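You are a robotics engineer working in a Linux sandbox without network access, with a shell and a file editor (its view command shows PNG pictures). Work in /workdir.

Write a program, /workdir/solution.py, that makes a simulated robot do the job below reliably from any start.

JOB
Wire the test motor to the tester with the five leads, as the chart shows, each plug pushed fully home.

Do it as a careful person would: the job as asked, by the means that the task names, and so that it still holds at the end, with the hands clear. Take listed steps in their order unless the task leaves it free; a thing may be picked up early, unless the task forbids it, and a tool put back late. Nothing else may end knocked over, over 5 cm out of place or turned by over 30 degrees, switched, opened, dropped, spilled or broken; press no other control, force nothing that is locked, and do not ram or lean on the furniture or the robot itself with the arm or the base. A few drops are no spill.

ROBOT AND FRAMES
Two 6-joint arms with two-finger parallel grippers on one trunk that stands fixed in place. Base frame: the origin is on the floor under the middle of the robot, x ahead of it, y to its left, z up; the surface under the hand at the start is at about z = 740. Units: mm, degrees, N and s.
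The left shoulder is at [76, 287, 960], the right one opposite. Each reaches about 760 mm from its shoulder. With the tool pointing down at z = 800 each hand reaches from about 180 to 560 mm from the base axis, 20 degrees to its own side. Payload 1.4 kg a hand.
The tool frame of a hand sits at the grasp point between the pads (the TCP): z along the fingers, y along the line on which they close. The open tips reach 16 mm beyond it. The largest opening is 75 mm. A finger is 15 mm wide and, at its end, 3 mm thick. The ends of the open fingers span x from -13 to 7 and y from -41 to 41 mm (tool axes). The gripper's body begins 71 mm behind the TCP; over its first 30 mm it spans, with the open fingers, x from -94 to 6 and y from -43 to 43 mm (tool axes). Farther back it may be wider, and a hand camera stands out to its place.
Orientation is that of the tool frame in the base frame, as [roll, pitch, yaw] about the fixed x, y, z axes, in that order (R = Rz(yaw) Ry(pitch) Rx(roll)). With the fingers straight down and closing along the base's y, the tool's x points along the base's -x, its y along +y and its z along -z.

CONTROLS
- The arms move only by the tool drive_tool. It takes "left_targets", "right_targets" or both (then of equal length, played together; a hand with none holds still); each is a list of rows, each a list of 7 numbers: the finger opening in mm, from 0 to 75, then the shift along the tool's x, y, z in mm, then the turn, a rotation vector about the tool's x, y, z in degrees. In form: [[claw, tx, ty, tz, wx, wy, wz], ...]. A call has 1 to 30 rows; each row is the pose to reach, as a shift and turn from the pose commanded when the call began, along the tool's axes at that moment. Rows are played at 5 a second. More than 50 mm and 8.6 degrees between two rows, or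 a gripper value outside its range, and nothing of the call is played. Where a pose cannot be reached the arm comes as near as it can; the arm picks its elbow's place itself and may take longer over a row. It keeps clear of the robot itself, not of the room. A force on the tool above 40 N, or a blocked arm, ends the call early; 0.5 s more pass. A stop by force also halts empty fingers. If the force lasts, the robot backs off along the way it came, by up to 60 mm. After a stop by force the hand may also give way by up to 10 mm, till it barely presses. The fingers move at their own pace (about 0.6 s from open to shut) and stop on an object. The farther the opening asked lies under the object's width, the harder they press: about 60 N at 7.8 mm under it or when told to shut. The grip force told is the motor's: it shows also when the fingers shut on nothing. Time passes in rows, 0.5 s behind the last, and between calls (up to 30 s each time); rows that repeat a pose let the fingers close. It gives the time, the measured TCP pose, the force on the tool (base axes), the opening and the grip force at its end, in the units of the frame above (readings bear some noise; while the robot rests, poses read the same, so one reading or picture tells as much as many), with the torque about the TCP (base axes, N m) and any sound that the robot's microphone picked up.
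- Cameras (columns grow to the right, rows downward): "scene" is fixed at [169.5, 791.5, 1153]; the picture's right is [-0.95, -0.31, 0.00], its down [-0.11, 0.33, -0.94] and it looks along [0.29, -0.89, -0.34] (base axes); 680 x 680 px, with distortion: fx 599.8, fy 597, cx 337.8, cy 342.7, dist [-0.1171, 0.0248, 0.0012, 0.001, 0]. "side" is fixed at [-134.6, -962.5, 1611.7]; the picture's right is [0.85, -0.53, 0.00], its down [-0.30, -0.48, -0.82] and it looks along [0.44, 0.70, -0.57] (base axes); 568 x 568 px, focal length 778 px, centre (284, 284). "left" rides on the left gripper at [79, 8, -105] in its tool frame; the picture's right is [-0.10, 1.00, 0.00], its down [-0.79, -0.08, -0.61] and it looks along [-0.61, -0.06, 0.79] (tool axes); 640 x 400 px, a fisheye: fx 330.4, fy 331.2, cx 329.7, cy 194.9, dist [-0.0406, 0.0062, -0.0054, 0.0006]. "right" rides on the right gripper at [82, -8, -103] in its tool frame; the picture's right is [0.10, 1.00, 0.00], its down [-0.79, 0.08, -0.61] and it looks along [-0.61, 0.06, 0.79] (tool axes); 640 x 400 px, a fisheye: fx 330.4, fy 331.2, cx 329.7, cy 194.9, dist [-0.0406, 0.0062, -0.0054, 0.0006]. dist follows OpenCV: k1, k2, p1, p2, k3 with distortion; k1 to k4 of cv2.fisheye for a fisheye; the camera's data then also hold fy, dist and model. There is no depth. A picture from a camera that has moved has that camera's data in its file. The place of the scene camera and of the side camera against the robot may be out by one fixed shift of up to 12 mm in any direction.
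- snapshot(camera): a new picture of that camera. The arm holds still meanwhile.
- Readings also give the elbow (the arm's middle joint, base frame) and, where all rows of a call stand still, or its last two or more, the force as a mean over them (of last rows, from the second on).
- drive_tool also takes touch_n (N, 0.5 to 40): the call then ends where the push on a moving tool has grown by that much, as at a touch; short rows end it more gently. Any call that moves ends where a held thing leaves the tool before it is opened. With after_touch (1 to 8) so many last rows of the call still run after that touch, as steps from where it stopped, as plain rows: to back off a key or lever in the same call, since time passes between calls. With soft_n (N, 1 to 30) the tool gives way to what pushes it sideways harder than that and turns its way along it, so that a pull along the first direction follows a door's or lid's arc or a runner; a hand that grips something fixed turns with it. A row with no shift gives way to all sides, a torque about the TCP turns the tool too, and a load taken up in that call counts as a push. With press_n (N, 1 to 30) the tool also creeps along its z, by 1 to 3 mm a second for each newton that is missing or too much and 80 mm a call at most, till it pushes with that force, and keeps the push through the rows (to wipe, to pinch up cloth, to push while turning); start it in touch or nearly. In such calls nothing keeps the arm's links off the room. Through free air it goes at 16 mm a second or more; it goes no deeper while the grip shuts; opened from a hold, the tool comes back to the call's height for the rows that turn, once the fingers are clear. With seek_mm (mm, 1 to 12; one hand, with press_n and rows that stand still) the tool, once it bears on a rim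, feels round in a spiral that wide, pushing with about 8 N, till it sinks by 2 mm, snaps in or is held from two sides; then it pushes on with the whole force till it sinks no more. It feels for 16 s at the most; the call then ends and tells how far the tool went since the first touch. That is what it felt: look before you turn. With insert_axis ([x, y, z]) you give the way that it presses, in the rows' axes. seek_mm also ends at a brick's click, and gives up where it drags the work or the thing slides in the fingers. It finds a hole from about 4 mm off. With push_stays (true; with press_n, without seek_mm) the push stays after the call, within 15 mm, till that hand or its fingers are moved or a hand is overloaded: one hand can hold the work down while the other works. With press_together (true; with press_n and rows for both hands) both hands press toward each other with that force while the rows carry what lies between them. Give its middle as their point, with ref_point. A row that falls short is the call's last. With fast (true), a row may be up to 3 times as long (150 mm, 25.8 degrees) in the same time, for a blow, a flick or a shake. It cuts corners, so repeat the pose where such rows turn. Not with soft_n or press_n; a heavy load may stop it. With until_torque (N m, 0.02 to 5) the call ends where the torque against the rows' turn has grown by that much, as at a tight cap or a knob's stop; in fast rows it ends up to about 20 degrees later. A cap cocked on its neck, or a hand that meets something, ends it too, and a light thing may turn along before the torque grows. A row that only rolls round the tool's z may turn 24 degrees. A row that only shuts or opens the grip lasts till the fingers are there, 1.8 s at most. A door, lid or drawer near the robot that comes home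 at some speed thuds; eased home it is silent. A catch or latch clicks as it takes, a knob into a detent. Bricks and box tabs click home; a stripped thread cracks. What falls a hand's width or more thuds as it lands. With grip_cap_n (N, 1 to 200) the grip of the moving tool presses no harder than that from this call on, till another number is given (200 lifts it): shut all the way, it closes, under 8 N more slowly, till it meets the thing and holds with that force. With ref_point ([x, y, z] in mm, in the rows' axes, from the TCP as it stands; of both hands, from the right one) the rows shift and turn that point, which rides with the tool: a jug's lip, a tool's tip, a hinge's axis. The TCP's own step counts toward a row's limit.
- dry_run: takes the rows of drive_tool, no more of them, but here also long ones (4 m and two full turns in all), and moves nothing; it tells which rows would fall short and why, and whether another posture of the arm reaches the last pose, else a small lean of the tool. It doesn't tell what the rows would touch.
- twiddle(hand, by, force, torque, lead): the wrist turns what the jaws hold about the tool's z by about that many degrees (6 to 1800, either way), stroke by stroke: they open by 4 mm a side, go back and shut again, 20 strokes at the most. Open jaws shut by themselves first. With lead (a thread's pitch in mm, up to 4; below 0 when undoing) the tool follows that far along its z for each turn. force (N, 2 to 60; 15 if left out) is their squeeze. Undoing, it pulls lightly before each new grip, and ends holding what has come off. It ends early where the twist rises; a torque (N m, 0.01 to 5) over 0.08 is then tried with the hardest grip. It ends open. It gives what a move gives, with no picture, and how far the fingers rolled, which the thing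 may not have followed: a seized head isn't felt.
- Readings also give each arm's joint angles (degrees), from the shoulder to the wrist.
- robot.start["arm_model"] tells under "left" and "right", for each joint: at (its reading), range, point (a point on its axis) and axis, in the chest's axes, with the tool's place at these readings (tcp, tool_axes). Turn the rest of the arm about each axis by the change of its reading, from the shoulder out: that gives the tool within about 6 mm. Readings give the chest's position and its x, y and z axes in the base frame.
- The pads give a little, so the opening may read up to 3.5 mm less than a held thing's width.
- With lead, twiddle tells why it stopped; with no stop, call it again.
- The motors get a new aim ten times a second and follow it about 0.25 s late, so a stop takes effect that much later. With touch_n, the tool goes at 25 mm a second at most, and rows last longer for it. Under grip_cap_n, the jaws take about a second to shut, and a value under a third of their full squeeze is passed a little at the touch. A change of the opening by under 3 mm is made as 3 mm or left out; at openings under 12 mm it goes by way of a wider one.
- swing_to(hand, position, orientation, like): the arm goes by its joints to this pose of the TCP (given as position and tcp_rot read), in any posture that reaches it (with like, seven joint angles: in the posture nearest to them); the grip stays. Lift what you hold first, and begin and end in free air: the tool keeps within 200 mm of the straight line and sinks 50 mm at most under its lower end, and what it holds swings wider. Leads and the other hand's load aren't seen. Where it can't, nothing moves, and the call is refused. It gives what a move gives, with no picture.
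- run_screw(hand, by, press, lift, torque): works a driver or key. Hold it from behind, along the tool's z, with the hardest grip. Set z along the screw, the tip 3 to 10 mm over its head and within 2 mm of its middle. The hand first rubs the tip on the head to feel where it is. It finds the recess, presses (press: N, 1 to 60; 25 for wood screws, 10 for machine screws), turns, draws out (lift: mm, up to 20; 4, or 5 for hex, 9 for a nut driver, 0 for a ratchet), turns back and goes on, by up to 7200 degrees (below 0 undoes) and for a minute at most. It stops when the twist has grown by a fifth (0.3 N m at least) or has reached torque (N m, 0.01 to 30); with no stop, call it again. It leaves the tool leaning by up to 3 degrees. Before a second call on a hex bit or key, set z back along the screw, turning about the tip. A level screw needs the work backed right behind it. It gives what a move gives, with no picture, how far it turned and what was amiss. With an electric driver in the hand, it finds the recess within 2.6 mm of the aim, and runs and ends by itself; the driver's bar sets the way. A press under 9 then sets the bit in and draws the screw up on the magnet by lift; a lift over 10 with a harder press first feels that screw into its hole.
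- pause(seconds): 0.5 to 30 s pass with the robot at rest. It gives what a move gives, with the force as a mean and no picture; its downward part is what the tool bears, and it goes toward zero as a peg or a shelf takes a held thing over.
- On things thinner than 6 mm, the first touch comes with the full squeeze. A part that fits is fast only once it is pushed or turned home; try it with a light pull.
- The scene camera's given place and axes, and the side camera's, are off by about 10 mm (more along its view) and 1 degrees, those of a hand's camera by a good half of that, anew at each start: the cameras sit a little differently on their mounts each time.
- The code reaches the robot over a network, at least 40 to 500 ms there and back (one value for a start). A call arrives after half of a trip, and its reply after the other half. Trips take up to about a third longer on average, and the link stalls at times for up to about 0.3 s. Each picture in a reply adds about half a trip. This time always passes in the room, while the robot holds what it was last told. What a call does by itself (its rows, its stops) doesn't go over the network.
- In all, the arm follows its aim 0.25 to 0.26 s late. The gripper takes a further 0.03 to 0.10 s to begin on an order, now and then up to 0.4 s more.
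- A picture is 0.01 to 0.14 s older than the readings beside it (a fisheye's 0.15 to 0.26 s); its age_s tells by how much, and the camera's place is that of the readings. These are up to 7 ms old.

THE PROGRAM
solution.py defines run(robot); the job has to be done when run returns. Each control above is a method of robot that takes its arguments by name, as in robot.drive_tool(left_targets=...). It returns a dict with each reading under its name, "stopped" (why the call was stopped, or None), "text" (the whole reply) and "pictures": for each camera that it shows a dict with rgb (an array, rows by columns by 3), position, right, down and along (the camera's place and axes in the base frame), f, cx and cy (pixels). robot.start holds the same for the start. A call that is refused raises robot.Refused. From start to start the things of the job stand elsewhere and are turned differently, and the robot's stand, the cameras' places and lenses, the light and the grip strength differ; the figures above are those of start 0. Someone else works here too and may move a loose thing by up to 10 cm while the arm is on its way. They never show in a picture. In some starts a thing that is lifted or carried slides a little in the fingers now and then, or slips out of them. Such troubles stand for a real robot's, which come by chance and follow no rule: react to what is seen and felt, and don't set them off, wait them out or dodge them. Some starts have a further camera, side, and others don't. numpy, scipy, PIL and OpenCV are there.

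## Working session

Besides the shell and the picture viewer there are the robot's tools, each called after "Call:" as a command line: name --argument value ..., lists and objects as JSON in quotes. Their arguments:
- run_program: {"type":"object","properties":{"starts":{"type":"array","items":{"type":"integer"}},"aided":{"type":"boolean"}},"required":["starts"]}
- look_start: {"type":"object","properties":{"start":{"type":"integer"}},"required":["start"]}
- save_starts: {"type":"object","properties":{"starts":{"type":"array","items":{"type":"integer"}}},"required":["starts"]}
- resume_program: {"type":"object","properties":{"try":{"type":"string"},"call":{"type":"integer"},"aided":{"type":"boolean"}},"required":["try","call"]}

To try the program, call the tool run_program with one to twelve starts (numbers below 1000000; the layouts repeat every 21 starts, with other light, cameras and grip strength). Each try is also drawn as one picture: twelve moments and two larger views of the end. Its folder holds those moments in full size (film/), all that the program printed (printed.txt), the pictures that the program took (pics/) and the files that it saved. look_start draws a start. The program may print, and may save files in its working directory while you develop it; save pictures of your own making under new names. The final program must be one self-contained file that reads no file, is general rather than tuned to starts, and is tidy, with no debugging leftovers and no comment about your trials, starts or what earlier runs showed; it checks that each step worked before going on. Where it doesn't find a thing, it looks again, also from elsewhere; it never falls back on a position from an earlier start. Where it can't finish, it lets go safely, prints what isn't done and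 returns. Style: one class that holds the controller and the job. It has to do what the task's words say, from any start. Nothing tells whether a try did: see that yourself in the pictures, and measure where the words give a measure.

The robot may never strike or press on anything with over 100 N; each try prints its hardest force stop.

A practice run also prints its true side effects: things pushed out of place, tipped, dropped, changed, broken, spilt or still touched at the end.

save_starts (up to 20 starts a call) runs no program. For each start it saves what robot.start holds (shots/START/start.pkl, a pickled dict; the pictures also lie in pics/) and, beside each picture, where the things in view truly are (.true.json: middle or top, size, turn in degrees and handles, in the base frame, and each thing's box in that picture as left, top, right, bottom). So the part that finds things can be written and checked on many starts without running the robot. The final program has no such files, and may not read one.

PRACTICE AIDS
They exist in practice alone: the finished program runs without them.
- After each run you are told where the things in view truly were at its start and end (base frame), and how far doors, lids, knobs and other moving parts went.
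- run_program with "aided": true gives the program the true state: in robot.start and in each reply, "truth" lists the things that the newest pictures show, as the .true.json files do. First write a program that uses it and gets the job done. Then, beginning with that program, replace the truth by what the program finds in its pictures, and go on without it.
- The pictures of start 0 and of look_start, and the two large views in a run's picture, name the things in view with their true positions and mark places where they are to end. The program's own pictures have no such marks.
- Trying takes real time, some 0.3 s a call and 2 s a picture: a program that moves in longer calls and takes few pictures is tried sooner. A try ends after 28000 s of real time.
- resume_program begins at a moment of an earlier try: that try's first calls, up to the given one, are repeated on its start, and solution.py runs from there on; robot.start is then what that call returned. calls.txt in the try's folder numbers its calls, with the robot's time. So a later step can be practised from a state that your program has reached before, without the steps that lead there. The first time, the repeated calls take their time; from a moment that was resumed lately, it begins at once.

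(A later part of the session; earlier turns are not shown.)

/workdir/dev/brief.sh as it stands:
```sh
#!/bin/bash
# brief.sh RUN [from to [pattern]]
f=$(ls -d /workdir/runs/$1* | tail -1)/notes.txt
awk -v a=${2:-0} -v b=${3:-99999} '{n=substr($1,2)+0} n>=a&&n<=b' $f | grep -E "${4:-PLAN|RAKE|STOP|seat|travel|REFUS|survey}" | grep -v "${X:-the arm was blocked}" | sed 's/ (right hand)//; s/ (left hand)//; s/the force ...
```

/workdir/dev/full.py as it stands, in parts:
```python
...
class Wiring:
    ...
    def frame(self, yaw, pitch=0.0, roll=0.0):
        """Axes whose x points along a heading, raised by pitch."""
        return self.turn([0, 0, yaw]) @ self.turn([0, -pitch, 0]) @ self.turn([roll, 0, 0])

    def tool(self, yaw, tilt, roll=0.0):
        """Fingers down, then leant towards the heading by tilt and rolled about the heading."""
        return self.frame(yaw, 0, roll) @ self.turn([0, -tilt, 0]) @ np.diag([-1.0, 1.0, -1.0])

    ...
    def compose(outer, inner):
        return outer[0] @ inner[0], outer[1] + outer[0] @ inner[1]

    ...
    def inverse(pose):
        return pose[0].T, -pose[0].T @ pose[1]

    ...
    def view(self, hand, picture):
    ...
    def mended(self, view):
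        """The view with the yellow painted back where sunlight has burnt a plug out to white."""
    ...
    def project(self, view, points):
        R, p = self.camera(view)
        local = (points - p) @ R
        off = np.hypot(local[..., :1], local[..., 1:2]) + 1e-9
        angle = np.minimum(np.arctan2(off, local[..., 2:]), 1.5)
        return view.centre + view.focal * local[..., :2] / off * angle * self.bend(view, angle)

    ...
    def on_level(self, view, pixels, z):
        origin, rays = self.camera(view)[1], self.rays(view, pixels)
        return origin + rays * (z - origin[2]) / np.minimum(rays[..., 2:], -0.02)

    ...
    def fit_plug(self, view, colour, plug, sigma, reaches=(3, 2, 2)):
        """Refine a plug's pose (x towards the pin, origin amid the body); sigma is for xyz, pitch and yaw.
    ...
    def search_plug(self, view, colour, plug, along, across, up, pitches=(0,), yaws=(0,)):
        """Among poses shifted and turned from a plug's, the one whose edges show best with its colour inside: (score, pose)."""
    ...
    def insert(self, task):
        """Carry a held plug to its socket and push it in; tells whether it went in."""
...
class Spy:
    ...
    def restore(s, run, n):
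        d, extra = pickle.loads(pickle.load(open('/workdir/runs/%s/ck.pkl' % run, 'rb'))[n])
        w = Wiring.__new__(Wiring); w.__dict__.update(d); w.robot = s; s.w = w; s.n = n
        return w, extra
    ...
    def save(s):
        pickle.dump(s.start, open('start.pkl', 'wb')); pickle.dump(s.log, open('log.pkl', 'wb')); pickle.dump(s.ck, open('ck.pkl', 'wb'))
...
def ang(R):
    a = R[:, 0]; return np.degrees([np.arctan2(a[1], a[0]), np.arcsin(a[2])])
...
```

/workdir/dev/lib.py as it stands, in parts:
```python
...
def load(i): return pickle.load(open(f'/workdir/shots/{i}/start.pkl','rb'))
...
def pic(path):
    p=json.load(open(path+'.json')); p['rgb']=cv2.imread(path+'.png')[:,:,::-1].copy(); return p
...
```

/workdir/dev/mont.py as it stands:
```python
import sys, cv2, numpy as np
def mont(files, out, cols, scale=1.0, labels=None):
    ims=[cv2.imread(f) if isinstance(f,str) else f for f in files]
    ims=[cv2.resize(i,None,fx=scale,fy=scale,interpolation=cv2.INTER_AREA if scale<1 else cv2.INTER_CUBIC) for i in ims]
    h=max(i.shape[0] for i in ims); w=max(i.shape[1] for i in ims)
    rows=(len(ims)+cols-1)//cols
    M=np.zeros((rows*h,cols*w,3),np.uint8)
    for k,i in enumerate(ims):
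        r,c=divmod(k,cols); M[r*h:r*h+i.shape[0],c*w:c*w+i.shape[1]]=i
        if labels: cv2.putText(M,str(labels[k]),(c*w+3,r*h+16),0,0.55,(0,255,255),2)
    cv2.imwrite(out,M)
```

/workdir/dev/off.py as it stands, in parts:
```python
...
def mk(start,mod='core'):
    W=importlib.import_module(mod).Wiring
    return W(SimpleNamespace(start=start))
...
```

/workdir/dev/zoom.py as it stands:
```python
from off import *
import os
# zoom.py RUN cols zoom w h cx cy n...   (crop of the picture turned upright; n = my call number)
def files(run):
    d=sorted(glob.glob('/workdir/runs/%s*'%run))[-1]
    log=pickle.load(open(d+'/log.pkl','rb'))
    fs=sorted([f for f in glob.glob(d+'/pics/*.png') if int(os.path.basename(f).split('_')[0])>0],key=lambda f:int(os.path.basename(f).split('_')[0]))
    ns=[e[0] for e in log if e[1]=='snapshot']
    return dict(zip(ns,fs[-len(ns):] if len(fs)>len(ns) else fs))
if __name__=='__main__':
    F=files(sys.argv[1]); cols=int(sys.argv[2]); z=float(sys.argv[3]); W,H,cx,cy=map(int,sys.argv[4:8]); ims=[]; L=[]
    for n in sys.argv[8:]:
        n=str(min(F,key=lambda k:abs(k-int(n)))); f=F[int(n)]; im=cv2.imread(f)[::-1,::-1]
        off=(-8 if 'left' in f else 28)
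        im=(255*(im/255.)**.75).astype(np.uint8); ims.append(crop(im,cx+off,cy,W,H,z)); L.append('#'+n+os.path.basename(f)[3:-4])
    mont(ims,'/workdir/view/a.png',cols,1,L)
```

```bash
cd /workdir/dev; W=110 ./brief.sh 029_start41 185 660 'gap|down' | grep -B2 gap | grep -v '^--' | sed -n '1,4p;18,40p'; cat off.py | head -60; cat rerun.py
```

```text
#194 down 4.5 [ 0.1 0.7 6.3 -0.1 -0.2 0.1] [-0.2 -0.8 3.3]
#198 down 1.5 [-2. 0.9 4.5 0.2 0.5 0.2] [-1.1 -1.3 6.2]
#199 gap 11.7 [9.9 0. 2.3] [ 0. -0.2]
#236 down -1.5 [ 0. -0.1 0.1 0. -0. 0.1] [-1.1 -0.4 4.1]
#502 down 1.5 [-2.7 3.8 3.2 0.8 0.9 -0.5] [-2.8 -0.4 4.7]
#507 down -1.5 [-0.5 1.6 1.4 0.3 0.2 0.1] [-0.8 -0.5 3.8]
#508 gap 11.7 [8.8 0. 5. ] [ 0. -0.4]
#540 down -4.5 [ 1.3 -3.2 5.4 -0.9 -0.4 0.1] [0.4 -0.8 6.4]
#544 down 1.5 [ 0.9 -0.7 3.2 -0.3 -0.2 0.1] [0.3 0.4 3]
#545 gap 11.7 [10.2 0. 3.1] [ 0. -0.2]
#583 down -1.5 [-1.9 -0. 0.3 0. 0.5 -0. ] [-2.5 1.1 4.2]
#584 gap 11.4 [15.2 0. 4.8] [0. 0.1]
#613 down -1.5 [-0.3 -0.2 1.4 -0.1 0.1 -0. ] [-1.4 -1.1 6.1]
#614 gap 11.7 [1.9 0. 6.3] [180. -26.2]
#635 down 1.5 [ 1.6 0.6 7.1 0.2 -0.3 -0.2] [0.1 -1.1 3.5]
#640 down -1.5 [ 0.1 1.1 4.8 0.2 -0.1 0.1] [0 -0.9 5.6]
#641 gap 11.7 [9. 0. 1.8] [ 0. -0.5]
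import sys,importlib; sys.path.insert(0,'/workdir/dev')
from lib import *
from mont import mont
from types import SimpleNamespace
np.set_printoptions(precision=2,suppress=True,linewidth=170)
def mk(start,mod='core'):
    W=importlib.import_module(mod).Wiring
    return W(SimpleNamespace(start=start))
def spy(w):
    """record the outline of the last fit"""
    f=w.fit; w.drawn=[]
    def g(view,outline,sigma,reaches,*a,**k):
        x,found=f(view,outline,sigma,reaches,*a,**k)[:2]
        w.drawn.append((w.project(view,outline(x)[0](x)),found)); return x,found
    w.fit=g
def draw(view,items,z=4,box=None,size=(110,110)):
    if box is None:
        c=np.vstack([i[0] for i in items]); c=(c.min(0)+c.max(0))/2
    else: c=np.array(box,float)
    im=crop((255*(np.clip(view.rgb,0,255)/255)**.8).astype(np.uint8)[:,:,::-1].copy(),c[0],c[1],size[0],size[1],z)
    for px,fd in items:
        for q,f in zip(px,fd):
            u=(q-c+np.array(size)/2)*z
            cv2.circle(im,(int(u[0]*16),int(u[1]*16)),20,(255,255,255) if f else (255,0,255),-1,cv2.LINE_AA,4)
    return im[::-1,::-1].copy()
def replay(run,mod='core'):
    """yields (w, call number, picture file, view) for each snapshot of a run"""
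    import os
    d=sorted(glob.glob('/workdir/runs/%s*'%run))[-1]; s=int(d.split('start')[-1].split('_')[0])
    log=pickle.load(open(d+'/log.pkl','rb'))
    start=load(s); w=mk(start,mod)
    fs=sorted([f[:-4] for f in glob.glob(d+'/pics/*.png') if int(os.path.basename(f).split('_')[0])>0],key=lambda f:int(os.path.basename(f).split('_')[0]))
    return w,start,log,fs
def views(run,mod='core'):
    """w, list of (call, view, picture, file) with offsets zero"""
    w,start,log,fs=replay(run,mod)
    for h in w.HANDS:
        v=w.view(h,start['pictures'][h]); w.balance(v); w.calibrate_mount(v)
    out=[]; fs=list(fs)
    for e in log:
        n,name,k,r=e[:4]
        if name=='snapshot':
            f=fs.pop(0); p=pic(f)
            if k['camera'] in w.HANDS: v=w.view(k['camera'],p); v.state=w.state; v.truth=r.get('truth'); v.n=n; v.file=f; out.append(v)
        elif 'left_position' in r: w.state=r
    return w,out
def restore(run,tag=-1,mod='full'):
    d=sorted(glob.glob('/workdir/runs/%s*'%run))[-1]; ck=pickle.load(open(d+'/ck.pkl','rb'))
    n=tag if tag in ck else sorted(ck)[tag]
    dd,extra=pickle.loads(ck[n]); W=importlib.import_module(mod).Wiring
    w=W.__new__(W); w.__dict__.update(dd); return w,extra
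def u8(a): return np.clip(a,0,255).astype(np.uint8)[...,::-1].copy()
"""Replay a run's own solution.py offline against its log; stop before call N+1 and hand back the stack's locals."""
from off import *
from zoom import files
import os, types, copy
class Halt(BaseException): pass
def rerun(run,N,src=None,hook=None):
    d=sorted(glob.glob('/workdir/runs/%s*'%run))[-1]; s=int(d.split('start')[-1].split('_')[0])
    log={e[0]:e for e in pickle.load(open(d+'/log.pkl','rb'))}; F=files(run)
    m=types.ModuleType('sol'); exec(compile(open(src or d+'/solution.py').read(),'sol','exec'),m.__dict__)
    ck=pickle.load(open(d+'/ck.pkl','rb')); n0=max(n for n in ck if n<=N)
    m.Wiring.note=lambda *a,**k:None
    class R:
        Refused=ZeroDivisionError; n=n0
        def __getattr__(s,name):
            def call(**k):
                if s.n==N:
                    f=sys._getframe(); st=[]
                    while f: st.append((f.f_code.co_name,dict(f.f_locals))); f=f.f_back
                    e=Halt(); e.stack=st; raise e
                s.n+=1; e=log[s.n]; assert e[1]==name,(s.n,e[1],name)
                r=dict(e[3])
                if 'refused' in r: raise ZeroDivisionError
                if name=='snapshot': r['pictures']={k['camera']:pic(F[s.n][:-4])}
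                return r
            return call
    dd,extra=pickle.loads(ck[n0]); w=m.Wiring.__new__(m.Wiring); w.__dict__.update(dd); w.robot=R()
    if hook: hook(w)
    try: w.wire(**extra)
    except Halt as e: return w,e.stack,d
def checkpoint(run,N):
    w,stack,d=rerun(run,N)
    extra={}
    for name,l in stack:
        for k in ('task','offset','hand','colour','key','held'):
            if k in l and k not in extra: extra[k]=l[k]
    dd={k:v for k,v in w.__dict__.items() if k not in('robot',) and not callable(v)}
    dd['state']={k:v for k,v in dd['state'].items() if k!='pictures'}
    os.makedirs('/workdir/cks',exist_ok=True); pickle.dump((dd,extra),open('/workdir/cks/%s_%d.pkl'%(run,N),'wb'))
    return w,extra
if __name__=='__main__':
    for n in sys.argv[2:]:
        w,extra=checkpoint(sys.argv[1],int(n)); print(n,list(extra),w.tip(extra['task']) if 'task' in extra else '')
```

```bash
cd /workdir/dev; cat > t42.py <<'E'
from off import *
from zoom import files
import re,full
G=np.load('../cks/g.npy'); out=[]
for s in np.unique(G[:,0]).astype(int):
    run=[r for r in ('028_start%d'%s,'029_start%d'%s) if glob.glob('../runs/'+r)][0]; d='../runs/'+run
    log={e[0]:e for e in pickle.load(open(d+'/log.pkl','rb'))}; F=files(run); L=open(d+'/notes.txt').read().split('\n')
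    w,_=restore(run,0)
    for g in G[G[:,0]==s]:
        i=[k for k,l in enumerate(L) if l.startswith('#%d PLAN'%g[1])][-1]; colour=L[i].split()[2]
        seg=L[i:]; n=int([l for l in seg if ' held ' in l][0].split()[0][1:]); gi=[k for k,l in enumerate(seg) if ' gap ' in l][0]
        downs=[[float(x) for x in re.findall(r'\[([^\]]*)\]',l)[0].split()]+[float(x) for x in re.findall(r'\[([^\]]*)\]',l)[1].split()]+[float(l.split()[2])] for l in seg[:gi] if ' down ' in l]
        pred=[[float(x) for x in a.split()] for a in re.findall(r'\[([^\]]*)\]',seg[gi])]
        hand=log[n][2]['camera']; w.state=log[n-1][3]; v=w.view(hand,pic(F[n][:-4])); v.rgb=v.rgb.astype(np.float16); v.grey=None
        out.append(dict(run=run,n=n,colour=colour,view=v,mount=w.mount[hand],pred=pred,true=g[7],ref=g[5],downs=downs,g=g))
pickle.dump(out,open('../cks/held.pkl','wb')); print(len(out))
E
python3 t42.py; cat > t43.py <<'E'
from off import *
import full
D=pickle.load(open('../cks/held.pkl','rb')); w=mk(load(0),'full'); F=w.tool(0,w.TILT).T; R=[]
for e in D:
    v=e['view']; v.rgb=v.rgb.astype(np.float32); w.mount[v.hand]=e['mount']; row=[e['true'],e['pred'][0][0],e['pred'][0][2],e['ref'],e['downs'][0][2],e['downs'][-1][2],len(e['downs'])]
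    held=(F@w.frame(0,e['pred'][1][1]),w.FINGERTIP+F@[10,0,4.7]); plug=w.compose(v.tool,held)
    sc,p=w.search_plug(v,e['colour'],plug,range(-13,14),(-.7,0,.7),[0]); x=lambda p:F.T@(w.compose(w.inverse(v.tool),p)[1]-w.FINGERTIP)
    row+=[x(p)[0]]
    for sig in ((2.5,.7,.6,.6,1.5),(4,.7,.1,.3,1.5),(6,.7,2,.6,1.5)):
        row+=list(x(w.fit_plug(v,e['colour'],p,sig)[0])[[0,2]])
    R.append(row+[list(w.COLOURS).index(e['colour'])])
R=np.array(R); np.save('../cks/r.npy',R)
for name,c in (('pred',1),('ref',3),('search',7),('fit',8),('fit z fixed',10),('fit free',12)):
    e=R[:,c]-R[:,0]; print(name,'mean %.1f sd %.1f mad %.1f'%(e.mean(),e.std(),1.48*np.median(abs(e-np.median(e)))),np.sort(e)[[0,1,2,-3,-2,-1]],[round(np.median(e[R[:,-1]==k]),1) for k in range(5)])
print('sunk',np.percentile(R[:,4]-1.8,[0,5,25,50,75,95,100]),'second touchdowns',(R[:,6]>1).mean())
A=np.c_[np.ones(len(R)),R[:,4]-1.8,R[:,2]-4.7]; print(np.linalg.lstsq(A,R[:,0]-R[:,1],rcond=None)[0])
E
python3 t43.py
```

```text
112
pred mean 0.0 sd 2.9 mad 2.6 [-9.4 -6.5 -5.6  6.1  7.1  9.1] [np.float64(0.1), np.float64(0.2), np.float64(1.5), np.float64(-1.2), np.float64(0.6)]
ref mean 1.6 sd 2.4 mad 1.5 [-6. -4. -4.  8.  9. 10.] [np.float64(1.0), np.float64(2.0), np.float64(2.0), np.float64(2.0), np.float64(2.0)]
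search mean 1.0 sd 3.3 mad 2.5 [-12.1 -10.2  -8.2   9.2  10.2  12. ] [np.float64(2.2), np.float64(0.5), np.float64(0.6), np.float64(1.0), np.float64(1.0)]
fit mean 1.5 sd 2.8 mad 2.1 [-11.   -7.9  -7.4   8.5   8.9   9.8] [np.float64(2.1), np.float64(1.6), np.float64(1.7), np.float64(2.1), np.float64(1.2)]
fit z fixed mean 1.1 sd 3.2 mad 2.6 [-11.3 -10.2  -9.9   7.8   8.4  12.8] [np.float64(1.4), np.float64(0.8), np.float64(1.4), np.float64(0.6), np.float64(1.0)]
fit free mean 2.5 sd 2.7 mad 2.9 [-4.4 -3.  -2.5  8.9  8.9 10.3] [np.float64(1.9), np.float64(1.6), np.float64(2.4), np.float64(2.6), np.float64(2.2)]
sunk [-2.7 -1.6 -0.7  0.4  1.5  3.6  5.3] second touchdowns 0.17857142857142858
[0.3 0.1 1.5]
```

```bash
cd /workdir/dev; W=125 ./brief.sh 029_start41 895 1000 'gap|press|PLAN|seat|STOP' | head -30; echo; W=140 ./brief.sh 029_start41 1100 1420 'scan|PLAN|spot' | head -12; echo; W=125 ./brief.sh 029_start28 0 9999 'motor 0|STOP' 
```

```text
#903 press (6 3.5) tip [ 8.9 0.2 -0.3] 
#904 press (12 8) tip [13.3 -0.5 -3.3] 
#905 press ((19.319797599295423) 24) tip [18.3 -1.4 -1.4] 
#908 seat (motor 1) brown 20 6 0.15 6.2 (520 -128 785 y2 p0) T(503 -125 747 t90)
#912 PLAN brown (motor 1) left {-25 41 0 0 -8 0 30.4 4.1 14.7} (([ 461.6 -114.3 746.5]) (34.49534829097032)) False
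#922 gap 11.7 [16. 0. 4.5] [ 0. -0.3]
#935 PLAN brown (motor 1) right {0 41 0 0 0 0 23 16.5 5.7} (([ 421.6 -126.7 746.5]) (18.524220391673506)) False
#944 gap 11.4 [1.7 0. 4.7] [0. 0.1]
#956 PLAN brown (motor 1) right {0 41 0 0 -9.4 0 23 22.3 4.1} None False
#964 gap 11.7 [12. 0. 4.8] [0. 0.3]
#978 press (6 3.5) tip [7.4 0.1 2.9] 
#979 press (12 8) tip [ 9. -0.2 3.5] 
#983 press (6 3.5) tip [8.8 1.5 3.3] 
#984 press (12 8) tip [13. 1.6 5.1] 
#985 press ((19.00739064162281) 24) tip [10.8 1.8 4.7] 
#988 seat (motor 1) brown 20 6 0.17 3.8 (522 -128 785 y2 p0) T(499 -147 748 t80)
#992 PLAN green (motor 4) right {0 41 0 0 -9.4 0 23 21.6 3.1} None False

#1139 scan 2 brown 2.45 (485 -140 747 y11 p-0.1) T(485 -152 748 t85) green 2.69 (418 -301 746 y-42 p0) T(411 -312 747 t90)
#1139 PLAN brown (motor 1) right {0 41 0 0 0 0 23 10.7 4.1} (([ 461.6 -110.4 746.5]) (11.38152727121816)) False
#1143 spot 0.70 0.80 32 (501 -137 745 y11 p-0.4) T(485 -152 748 t85)
#1159 scan 2 brown 2.51 (457 -116 747 y26 p0.1) T(457 -126 748 t85) green 2.67 (419 -303 746 y-38 p-0.1) T(411 -314 747 t90)
#1159 PLAN brown (motor 1) right {0 41 0 0 0 0 23 22.2 6.2} (([ 401.6 -116.7 746.5]) (25.891125147507825)) False
#1163 spot 0.69 0.88 43 (471 -110 745 y25 p-1.7) T(457 -126 748 t85)
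#1180 scan 2 brown 2.48 (402 -121 746 y52 p0.3) T(401 -128 748 t79) green 2.68 (415 -297 746 y-45 p0) T(408 -309 747 t90)
#1180 PLAN green (motor 4) right {0 15 0 0 0 0 23 35.4 1} (([ 421.6 -295.7 746.5]) (-45.008222850364554)) False
#1184 spot 0.64 0.85 86 (421 -300 742 y-44 p-0.4) T(408 -309 747 t90)
#1201 scan 2 brown 2.52 (406 -119 747 y37 p0.2) T(406 -127 748 t80) green 2.72 (418 -297 746 y-44 p0) T(411 -309 747 t90)
#1201 PLAN green (motor 4) right {0 15 0 0 0 0 23 35.3 0.9} (([ 421.6 -295.7 746.5]) (-43.72277183792534)) False
#1205 spot 0.62 0.83 85 (425 -300 742 y-43 p-0.3) T(411 -309 747 t90)

#24 dict_items([(brown ((tester 0) (motor 1))) (red ((tester 4) (motor 3))) (yellow ((tester 3) (motor 2))) (green ((tester 2
#202 STOP left None [row 16 (row 16: joint 6 at its end (1 is at the shoulder); short by 10 mm and 1 degrees)]
#205 STOP left None [row 7 (row 7: joint 6 at its end (1 is at the shoulder); short by 8 mm and 1 degrees)]
#522 PLAN blue (motor 0) left {0 41 0 0 -9.4 0 23 21.4 1.3} None False
#592 seat (motor 0) blue 30 5 0.53 19.5 (503 -60 785 y-1 p0) T(505 -48 778 t105)
#595 seat (motor 0) blue 41 5 0.51 20 (502 -60 785 y-1 p0) T(505 -48 778 t105)
#603 seat (motor 0) blue 30 5 0.48 -1.6 (524 -60 785 y-1 p0) T(505 -49 778 t105)
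#606 seat (motor 0) blue 41 5 0.48 -3.4 (526 -60 785 y-1 p0) T(505 -49 778 t105)
#622 seat (motor 0) blue 20 5 0.42 -2.4 (525 -60 785 y-1 p0) T(505 -49 778 t105)
#625 seat (motor 0) blue 30 5 0.42 -3 (525 -60 785 y-1 p0) T(505 -49 778 t105)
#628 seat (motor 0) blue 41 5 0.46 -4.5 (527 -60 785 y-1 p0) T(505 -49 778 t105)
#630 seat (motor 0) blue 12 5 0.44 19 (503 -60 785 y-1 p0) T(505 -49 778 t105)
```

```bash
cd /workdir/dev; W=125 ./brief.sh 029_start41 119 184 'gap|PLAN|spot|down' | head -30; W=125 ./brief.sh 029_start28 540 606 'gap|press|held'; python3 zoom.py 029_start41 3 2 200 130 320 250 123 149 168 960 966 1163; cp ../view/a.png ../view/b.png; python3 zoom.py 029_start28 3 2 200 130 320 220 592 603 630;  python3 -c "
import cv2,numpy as np
a=cv2.imread('../view/a.png');b=cv2.imread('../view/b.png');cv2.imwrite('../view/a.png',np.vstack([b,a]))"
```

```text
#119 PLAN brown (motor 1) right {12 41 0 0 -9.4 0 26.1 14.9 7.5} None False
#123 spot 0.55 0.54 35 (500 -293 746 y-72 p0) T(494 -313 746 t90)
#129 down -4.5 [ 0.1 0. -0.4 0.2 -0.1 -0.1] [-2.9 -0.5 4.4]
#134 down -1.5 [ 0.6 0.3 2. -0. -0.2 -0. ] [-2.6 0.6 3.7]
#135 gap 19.8 [10.2 0. 4.5] [ 0. -0.1]
#145 PLAN brown (motor 1) right {0 -25 0 0 0 0 23 10.8 4} (([ 401.6 -323.5 746.5]) (-71.9203332778297)) False
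#149 spot 0.53 0.68 89 (506 -298 744 y-73 p0.1) T(497 -311 746 t90)
#153 down 1.5 [0.2 0.6 5. 0.1 0.1 0. ] [-3.2 0.4 3.2]
#154 gap 15.6 [4.3 0. 6. ] [ 0. 66.3]
#160 PLAN brown (motor 1) right {-12 41 0 0 -9.4 0 26.1 21.9 3.9} None False
#164 spot 0.68 0.88 -22 (496 -290 747 y103 p0.9) T(485 -311 746 t90)
#164 PLAN brown (motor 1) right {0 41 0 0 -9.4 0 23 9 6.5} None False
#168 spot 0.59 0.63 43 (495 -300 743 y-78 p0.5) T(485 -311 746 t90)
#174 down -4.5 [ 0. -1.3 -0.3 -0.1 -0. -0.1] [-1.4 -0.2 3.7]
#175 gap 20.7 [14.2 0. 4.7] [ 0. -0.2]
#544 press (6 3.5) tip [9.5 0.7 5. ] 
#545 press (12 8) tip [11.1 0.6 4.9] 
#555 press (6 3.5) tip [ 8.5 -0.5 1.2] 
#556 press (12 8) tip [ 9.9 -0.3 0.8] 
#560 press (6 3.5) tip [9.2 0. 4.8] 
#561 press (12 8) tip [10.9 0.1 4.3] 
#571 press (6 3.5) tip [8.5 2. 2.9] 
#572 press (12 8) tip [9.7 2. 2.8] 
#582 press (6 3.5) tip [ 7.1 -2. 3. ] 
#583 press (12 8) tip [ 8.4 -1.8 2.2] 
#587 press (6 3.5) tip [10.6 -1. -1.9] 
#588 press (12 8) tip [13.2 -0.8 -1.8] 
#589 press ((19.202577523691872) 24) tip [10.5 -1.2 -2.3] 
```

View /workdir/view/a.png

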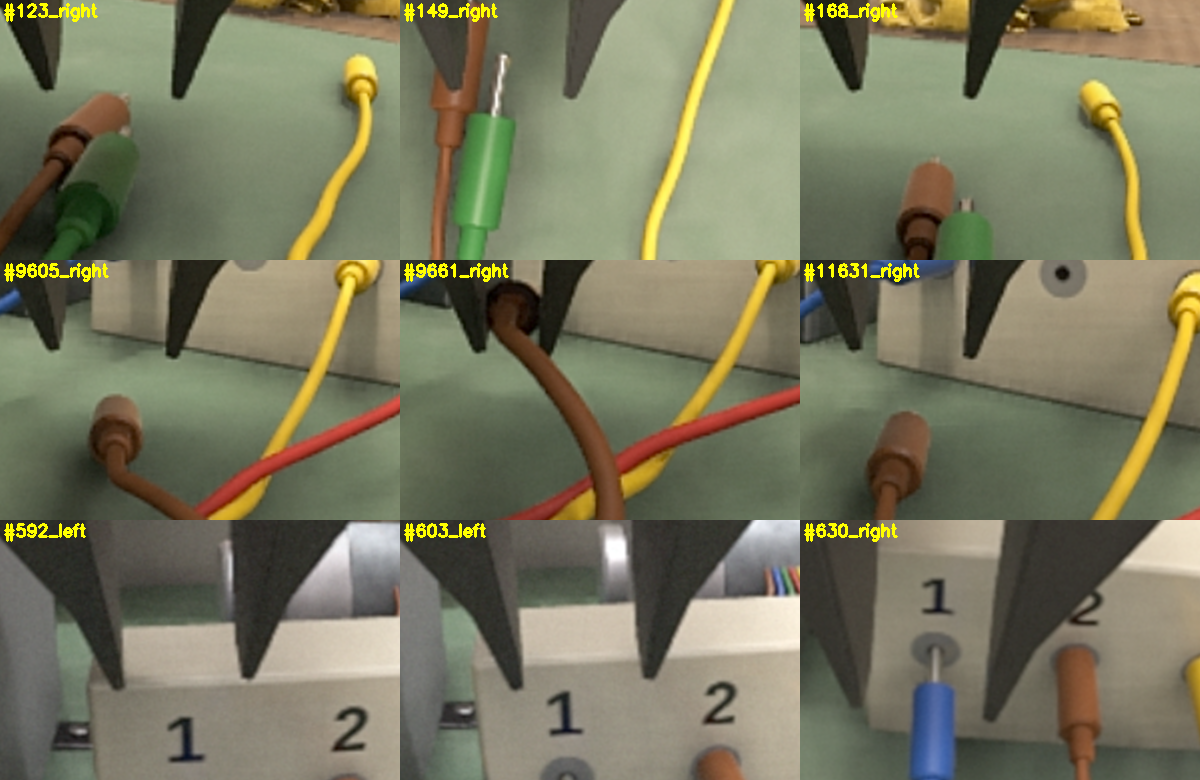

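```bash
cd /workdir/dev; cat > t44.py <<'E'
from off import *
from zoom import files
import re,full
seats=[];spots=[]
for d in sorted(glob.glob('../runs/02[89]*')):
    run=d.split('/')[-1]
    if run in('029_start32','029_start44','029_start33'): continue
    log={e[0]:e for e in pickle.load(open(d+'/log.pkl','rb'))}; F=files(run); L=open(d+'/notes.txt').read().split('\n')
    w,_=restore(run,0)
    for i,l in enumerate(L):
        m=re.match(r'#(\d+) seat \((\w+) (\d)\) (\w+) (\S+) (\d+) (\S+) (\S+) \(.*T\((\S+) (\S+) (\S+) t(\d+)',l)
        if m: seats.append((run,int(m[1]),(m[2],int(m[3])),m[4],float(m[5]),int(m[6]),float(m[7]),float(m[8]),float(m[9]),float(m[11]),float(m[12])))
        m=re.match(r'#(\d+) spot (\S+) (\S+) \S+ \((\S+) (\S+) (\S+) y(\S+) p.*T\((\S+) (\S+) (\S+) t(\d+)',l)
        if m:
            plan=[k for k in L[:i] if ' PLAN ' in k][-1].split(); n=int(m[1])
            hand=log[n][2]['camera']; w.state=log[n-1][3]; v=w.mended(w.view(hand,pic(F[n][:-4]))); v.rgb=v.rgb.astype(np.float16); v.grey=None
            spots.append(dict(run=run,n=n,colour=plan[2],view=v,mount=w.mount[hand],tilt=float(plan[7]),swivel=float(plan[6][1:]),est=[float(m[k]) for k in (4,5,6,7)],true=[float(m[k]) for k in (8,9,10,11)],score=float(m[2])))
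pickle.dump(seats,open('../cks/seats.pkl','wb')); pickle.dump(spots,open('../cks/spots.pkl','wb'))
home=[s for s in seats if abs(s[9]-785)<2 and abs(s[10]-90)<3]
print(len(home),np.percentile([s[6] for s in home],[0,1,2,5,10,25,50,75]))
for s in home:
    if s[6]<.56 or s[7]<-1.3: print(s[0][4:],*s[1:])
print('others',[(s[6],s[7]) for s in seats if s not in home])
print(np.unique([s['true'][3] for s in spots],return_counts=True))
E
python3 t44.py
```

```text
281 [0.2 0.2 0.7 0.7 0.7 0.7 0.7 0.8]
start23 621 ('tester', 1) blue 20.0 6 0.23 -4.1 419.0 785.0 90.0
start23 667 ('tester', 1) blue 20.0 6 0.23 9.2 419.0 785.0 90.0
start23 713 ('tester', 1) blue 20.0 6 0.22 -1.8 419.0 785.0 90.0
start23 759 ('tester', 1) blue 20.0 6 0.23 9.7 419.0 785.0 90.0
others [(0.53, 19.5), (0.51, 20.0), (0.48, -1.6), (0.48, -3.4), (0.42, -2.4), (0.42, -3.0), (0.46, -4.5), (0.44, 19.0), (0.15, 6.2), (0.17, 3.8), (0.15, 2.7), (0.15, 8.2), (0.17, 2.7), (0.17, 9.2), (0.17, 2.7), (0.15, 8.7), (0.15, 2.7), (0.16, 8.7)]
(array([75., 79., 80., 85., 87., 88., 89., 90., 93., 95.]), array([  1,   5,   1,   4,   1,   3,   3, 185,   1,   1]))
```

```bash
cd /workdir/dev; cat > t45.py <<'E'
from off import *
import full
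D=pickle.load(open('../cks/spots.pkl','rb')); w=mk(load(0),'full'); R=[]
for e in D:
    if e['score']<.45: continue
    v=e['view']; v.rgb=v.rgb.astype(np.float32); w.mount[v.hand]=e['mount']; c=e['colour']
    F=w.frame(e['est'][3]); p=np.array(e['est'][:3])-2*F[:,0]; p=w.on_level(v,w.project(v,p),w.LYING_Z)
    s0,p0=w.search_plug(v,c,(F,p),np.arange(-6,7,1.),(-1,0,1),[0],yaws=(-3,0,3))
    best=(0,None)
    for pitch in (-4,-8,-12,-16):
        G=F@w.frame(0,pitch)
        s,q=w.search_plug(v,c,(G,p+[0,0,-.2*pitch]),np.arange(-15,16,1.),(-1,0,1),[0],yaws=(-3,0,3))
        if s>best[0]: best=s,q
    q=best[1] if best[0]>s0 else p0
    f=w.fit_plug(v,c,q,(5,3,3,4,4),(3,3,2,2))
    R.append([int(e['run'].split('start')[1]),e['n'],e['true'][3]-90,e['tilt'],e['swivel'],s0,best[0],full.ang(best[1][0])[1],full.ang(f[0][0])[1],f[1],f[0][1][2]-746.5,list(w.COLOURS).index(c)])
R=np.array(R); np.set_printoptions(precision=2,suppress=True,linewidth=170)
flat=R[:,2]==0; d=flat&(R[:,3]==41)&(abs(R[:,4])<30)
print('flat direct',d.sum(),'pitch',R[d,8].mean(),R[d,8].std(),np.sort(R[d,8])[[0,1,2,3,-4,-3,-2,-1]],'score gain',np.sort(R[d,6]-R[d,5])[-8:],[R[d&(R[:,-1]==k),8].mean().round(1) for k in range(5)])
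print(R[abs(R[:,2])>1][:,:11])
E
python3 t45.py
```

```text
flat direct 133 pitch 1.1512820494210412 3.4805087564678026 [-21.13 -19.15 -17.63  -7.4    4.17   4.25   4.44   4.67] score gain [0.   0.   0.   0.01 0.01 0.01 0.03 0.06] [np.float64(-0.7), np.float64(1.7), np.float64(1.0), np.float64(1.7), np.float64(2.0)]
[[  23.     40.      3.    -25.    155.      0.75    0.75   -4.      1.71    0.9    -2.91]
 [  24.    126.     -2.     41.    -24.      0.69    0.7    -4.     -3.49    0.85    0.77]
 [  24.    163.     -2.     15.      0.      0.72    0.73  -12.     -6.23    0.9    -0.07]
 [  24.    182.     -5.     41.      0.      0.69    0.71   -4.     -3.33    0.76    1.53]
 [  24.    201.     -5.     41.      0.      0.69    0.73   -4.     -3.27    0.67    0.9 ]
 [  40.    240.      5.     41.      0.      0.69    0.68   -4.      6.83    0.81    0.18]
 [  40.    399.     -3.     41.      0.      0.72    0.69   -4.      1.19    0.83   -1.52]
 [  41.    939.     -2.     41.      0.      0.69    0.64   -4.      0.02    0.82   -1.14]
 [  41.    960.    -11.     41.      0.      0.58    0.74  -12.     -9.12    0.79   -0.15]
 [  41.   1143.     -5.     41.      0.      0.7     0.72   -4.     -2.71    0.84   -0.89]
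 [  41.   1163.     -5.     41.      0.      0.69    0.73   -4.     -2.75    0.86   -0.55]
 [  41.   1247.    -10.     15.      0.      0.66    0.71   -8.     -8.6     0.83    1.6 ]
 [  41.   1268.    -11.     15.      0.      0.63    0.71   -8.     -9.88    0.88   -0.15]
 [  41.   1351.    -15.     15.      0.      0.63    0.71  -12.    -11.84    0.82    0.72]
 [  41.   1371.    -11.     15.      0.      0.62    0.71   -7.99  -10.54    0.9    -0.5 ]
 [  41.   1375.    -11.     41.      0.      0.47    0.66  -11.98  -11.4     0.79    3.58]
 [  41.   1379.    -11.     41.      0.      0.49    0.58   -7.99   -8.63    0.79    0.44]]
```

```bash
cd /workdir/dev; cat >> t41.py <<'E'
print('----'); A=R[R[:,3]==1]; d=A[:,12]-A[:,9]; print(A[d<5.6][:,[0,1,2,7,9,11,12,14]]); B=R[R[:,3]==0]; print(np.sort(B[:,12]-B[:,9]))
E
python3 t41.py 028 029 | sed -n '/----/,$p'; python3 - <<'E'
import sys; sys.path.insert(0,'/workdir/dev')
exec(open('/workdir/dev/t45.py').read().split("R=np.array(R)")[0].replace("if e['score']<.45","if e['score']<.45 or e['colour']!='brown'"))
R=np.array(R); print(R[R[:,8]<-7][:,:10])
E
```

```text
----
[[ 28.  587.    5.   -1.5  10.6  -1.9  13.2  -1.8]
 [ 41.  903.    5.   24.3   8.9  -0.3  13.3  -3.3]
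 [ 41.  983.    1.   -6.    8.8   3.3  13.    5.1]]
[1.2 1.2 1.3 1.3 1.3 1.3 1.4 1.4 1.4 1.4 1.4 1.4 1.5 1.5 1.5 1.5 1.5 1.5 1.5 1.6 1.6 1.6 1.6 1.6 1.6 1.6 1.6 1.6 1.6 1.7 1.7 1.7 1.7 1.8 1.8 1.8 1.8
 1.8 1.8 1.8 1.9 1.9 1.9 2.  2.  2.  2.  2.  2.1 2.1 2.1 2.2 2.4 2.6 2.6 2.8 3.4 3.5 3.7 3.8 5.9]
[[  23.    93.     0.    15.     0.     0.6    0.7   -8.    -7.7    0.9]
 [  24.   387.     0.   -25.     0.     0.6    0.6  -16.   -15.7    0.7]
 [  35.   151.     0.    41.     0.     0.7    0.7  -16.   -17.6    0.8]
 [  37.   152.     0.   -25.     0.     0.6    0.6  -16.   -17.3    0.7]
 [  22.   331.     0.    41.     0.     0.6    0.6   -4.    -7.4    0.7]
 [  41.   168.     0.    41.     0.     0.6    0.6  -16.   -21.1    0.8]
 [  41.   960.   -11.    41.     0.     0.6    0.7  -12.    -9.1    0.8]
 [  41.  1247.   -10.    15.     0.     0.7    0.7   -8.    -8.6    0.8]
 [  41.  1268.   -11.    15.     0.     0.6    0.7   -8.    -9.9    0.9]
 [  41.  1351.   -15.    15.     0.     0.6    0.7  -12.   -11.8    0.8]
 [  41.  1371.   -11.    15.     0.     0.6    0.7   -8.   -10.5    0.9]
 [  41.  1375.   -11.    41.     0.     0.5    0.7  -12.   -11.4    0.8]
 [  41.  1379.   -11.    41.     0.     0.5    0.6   -8.    -8.6    0.8]]
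```

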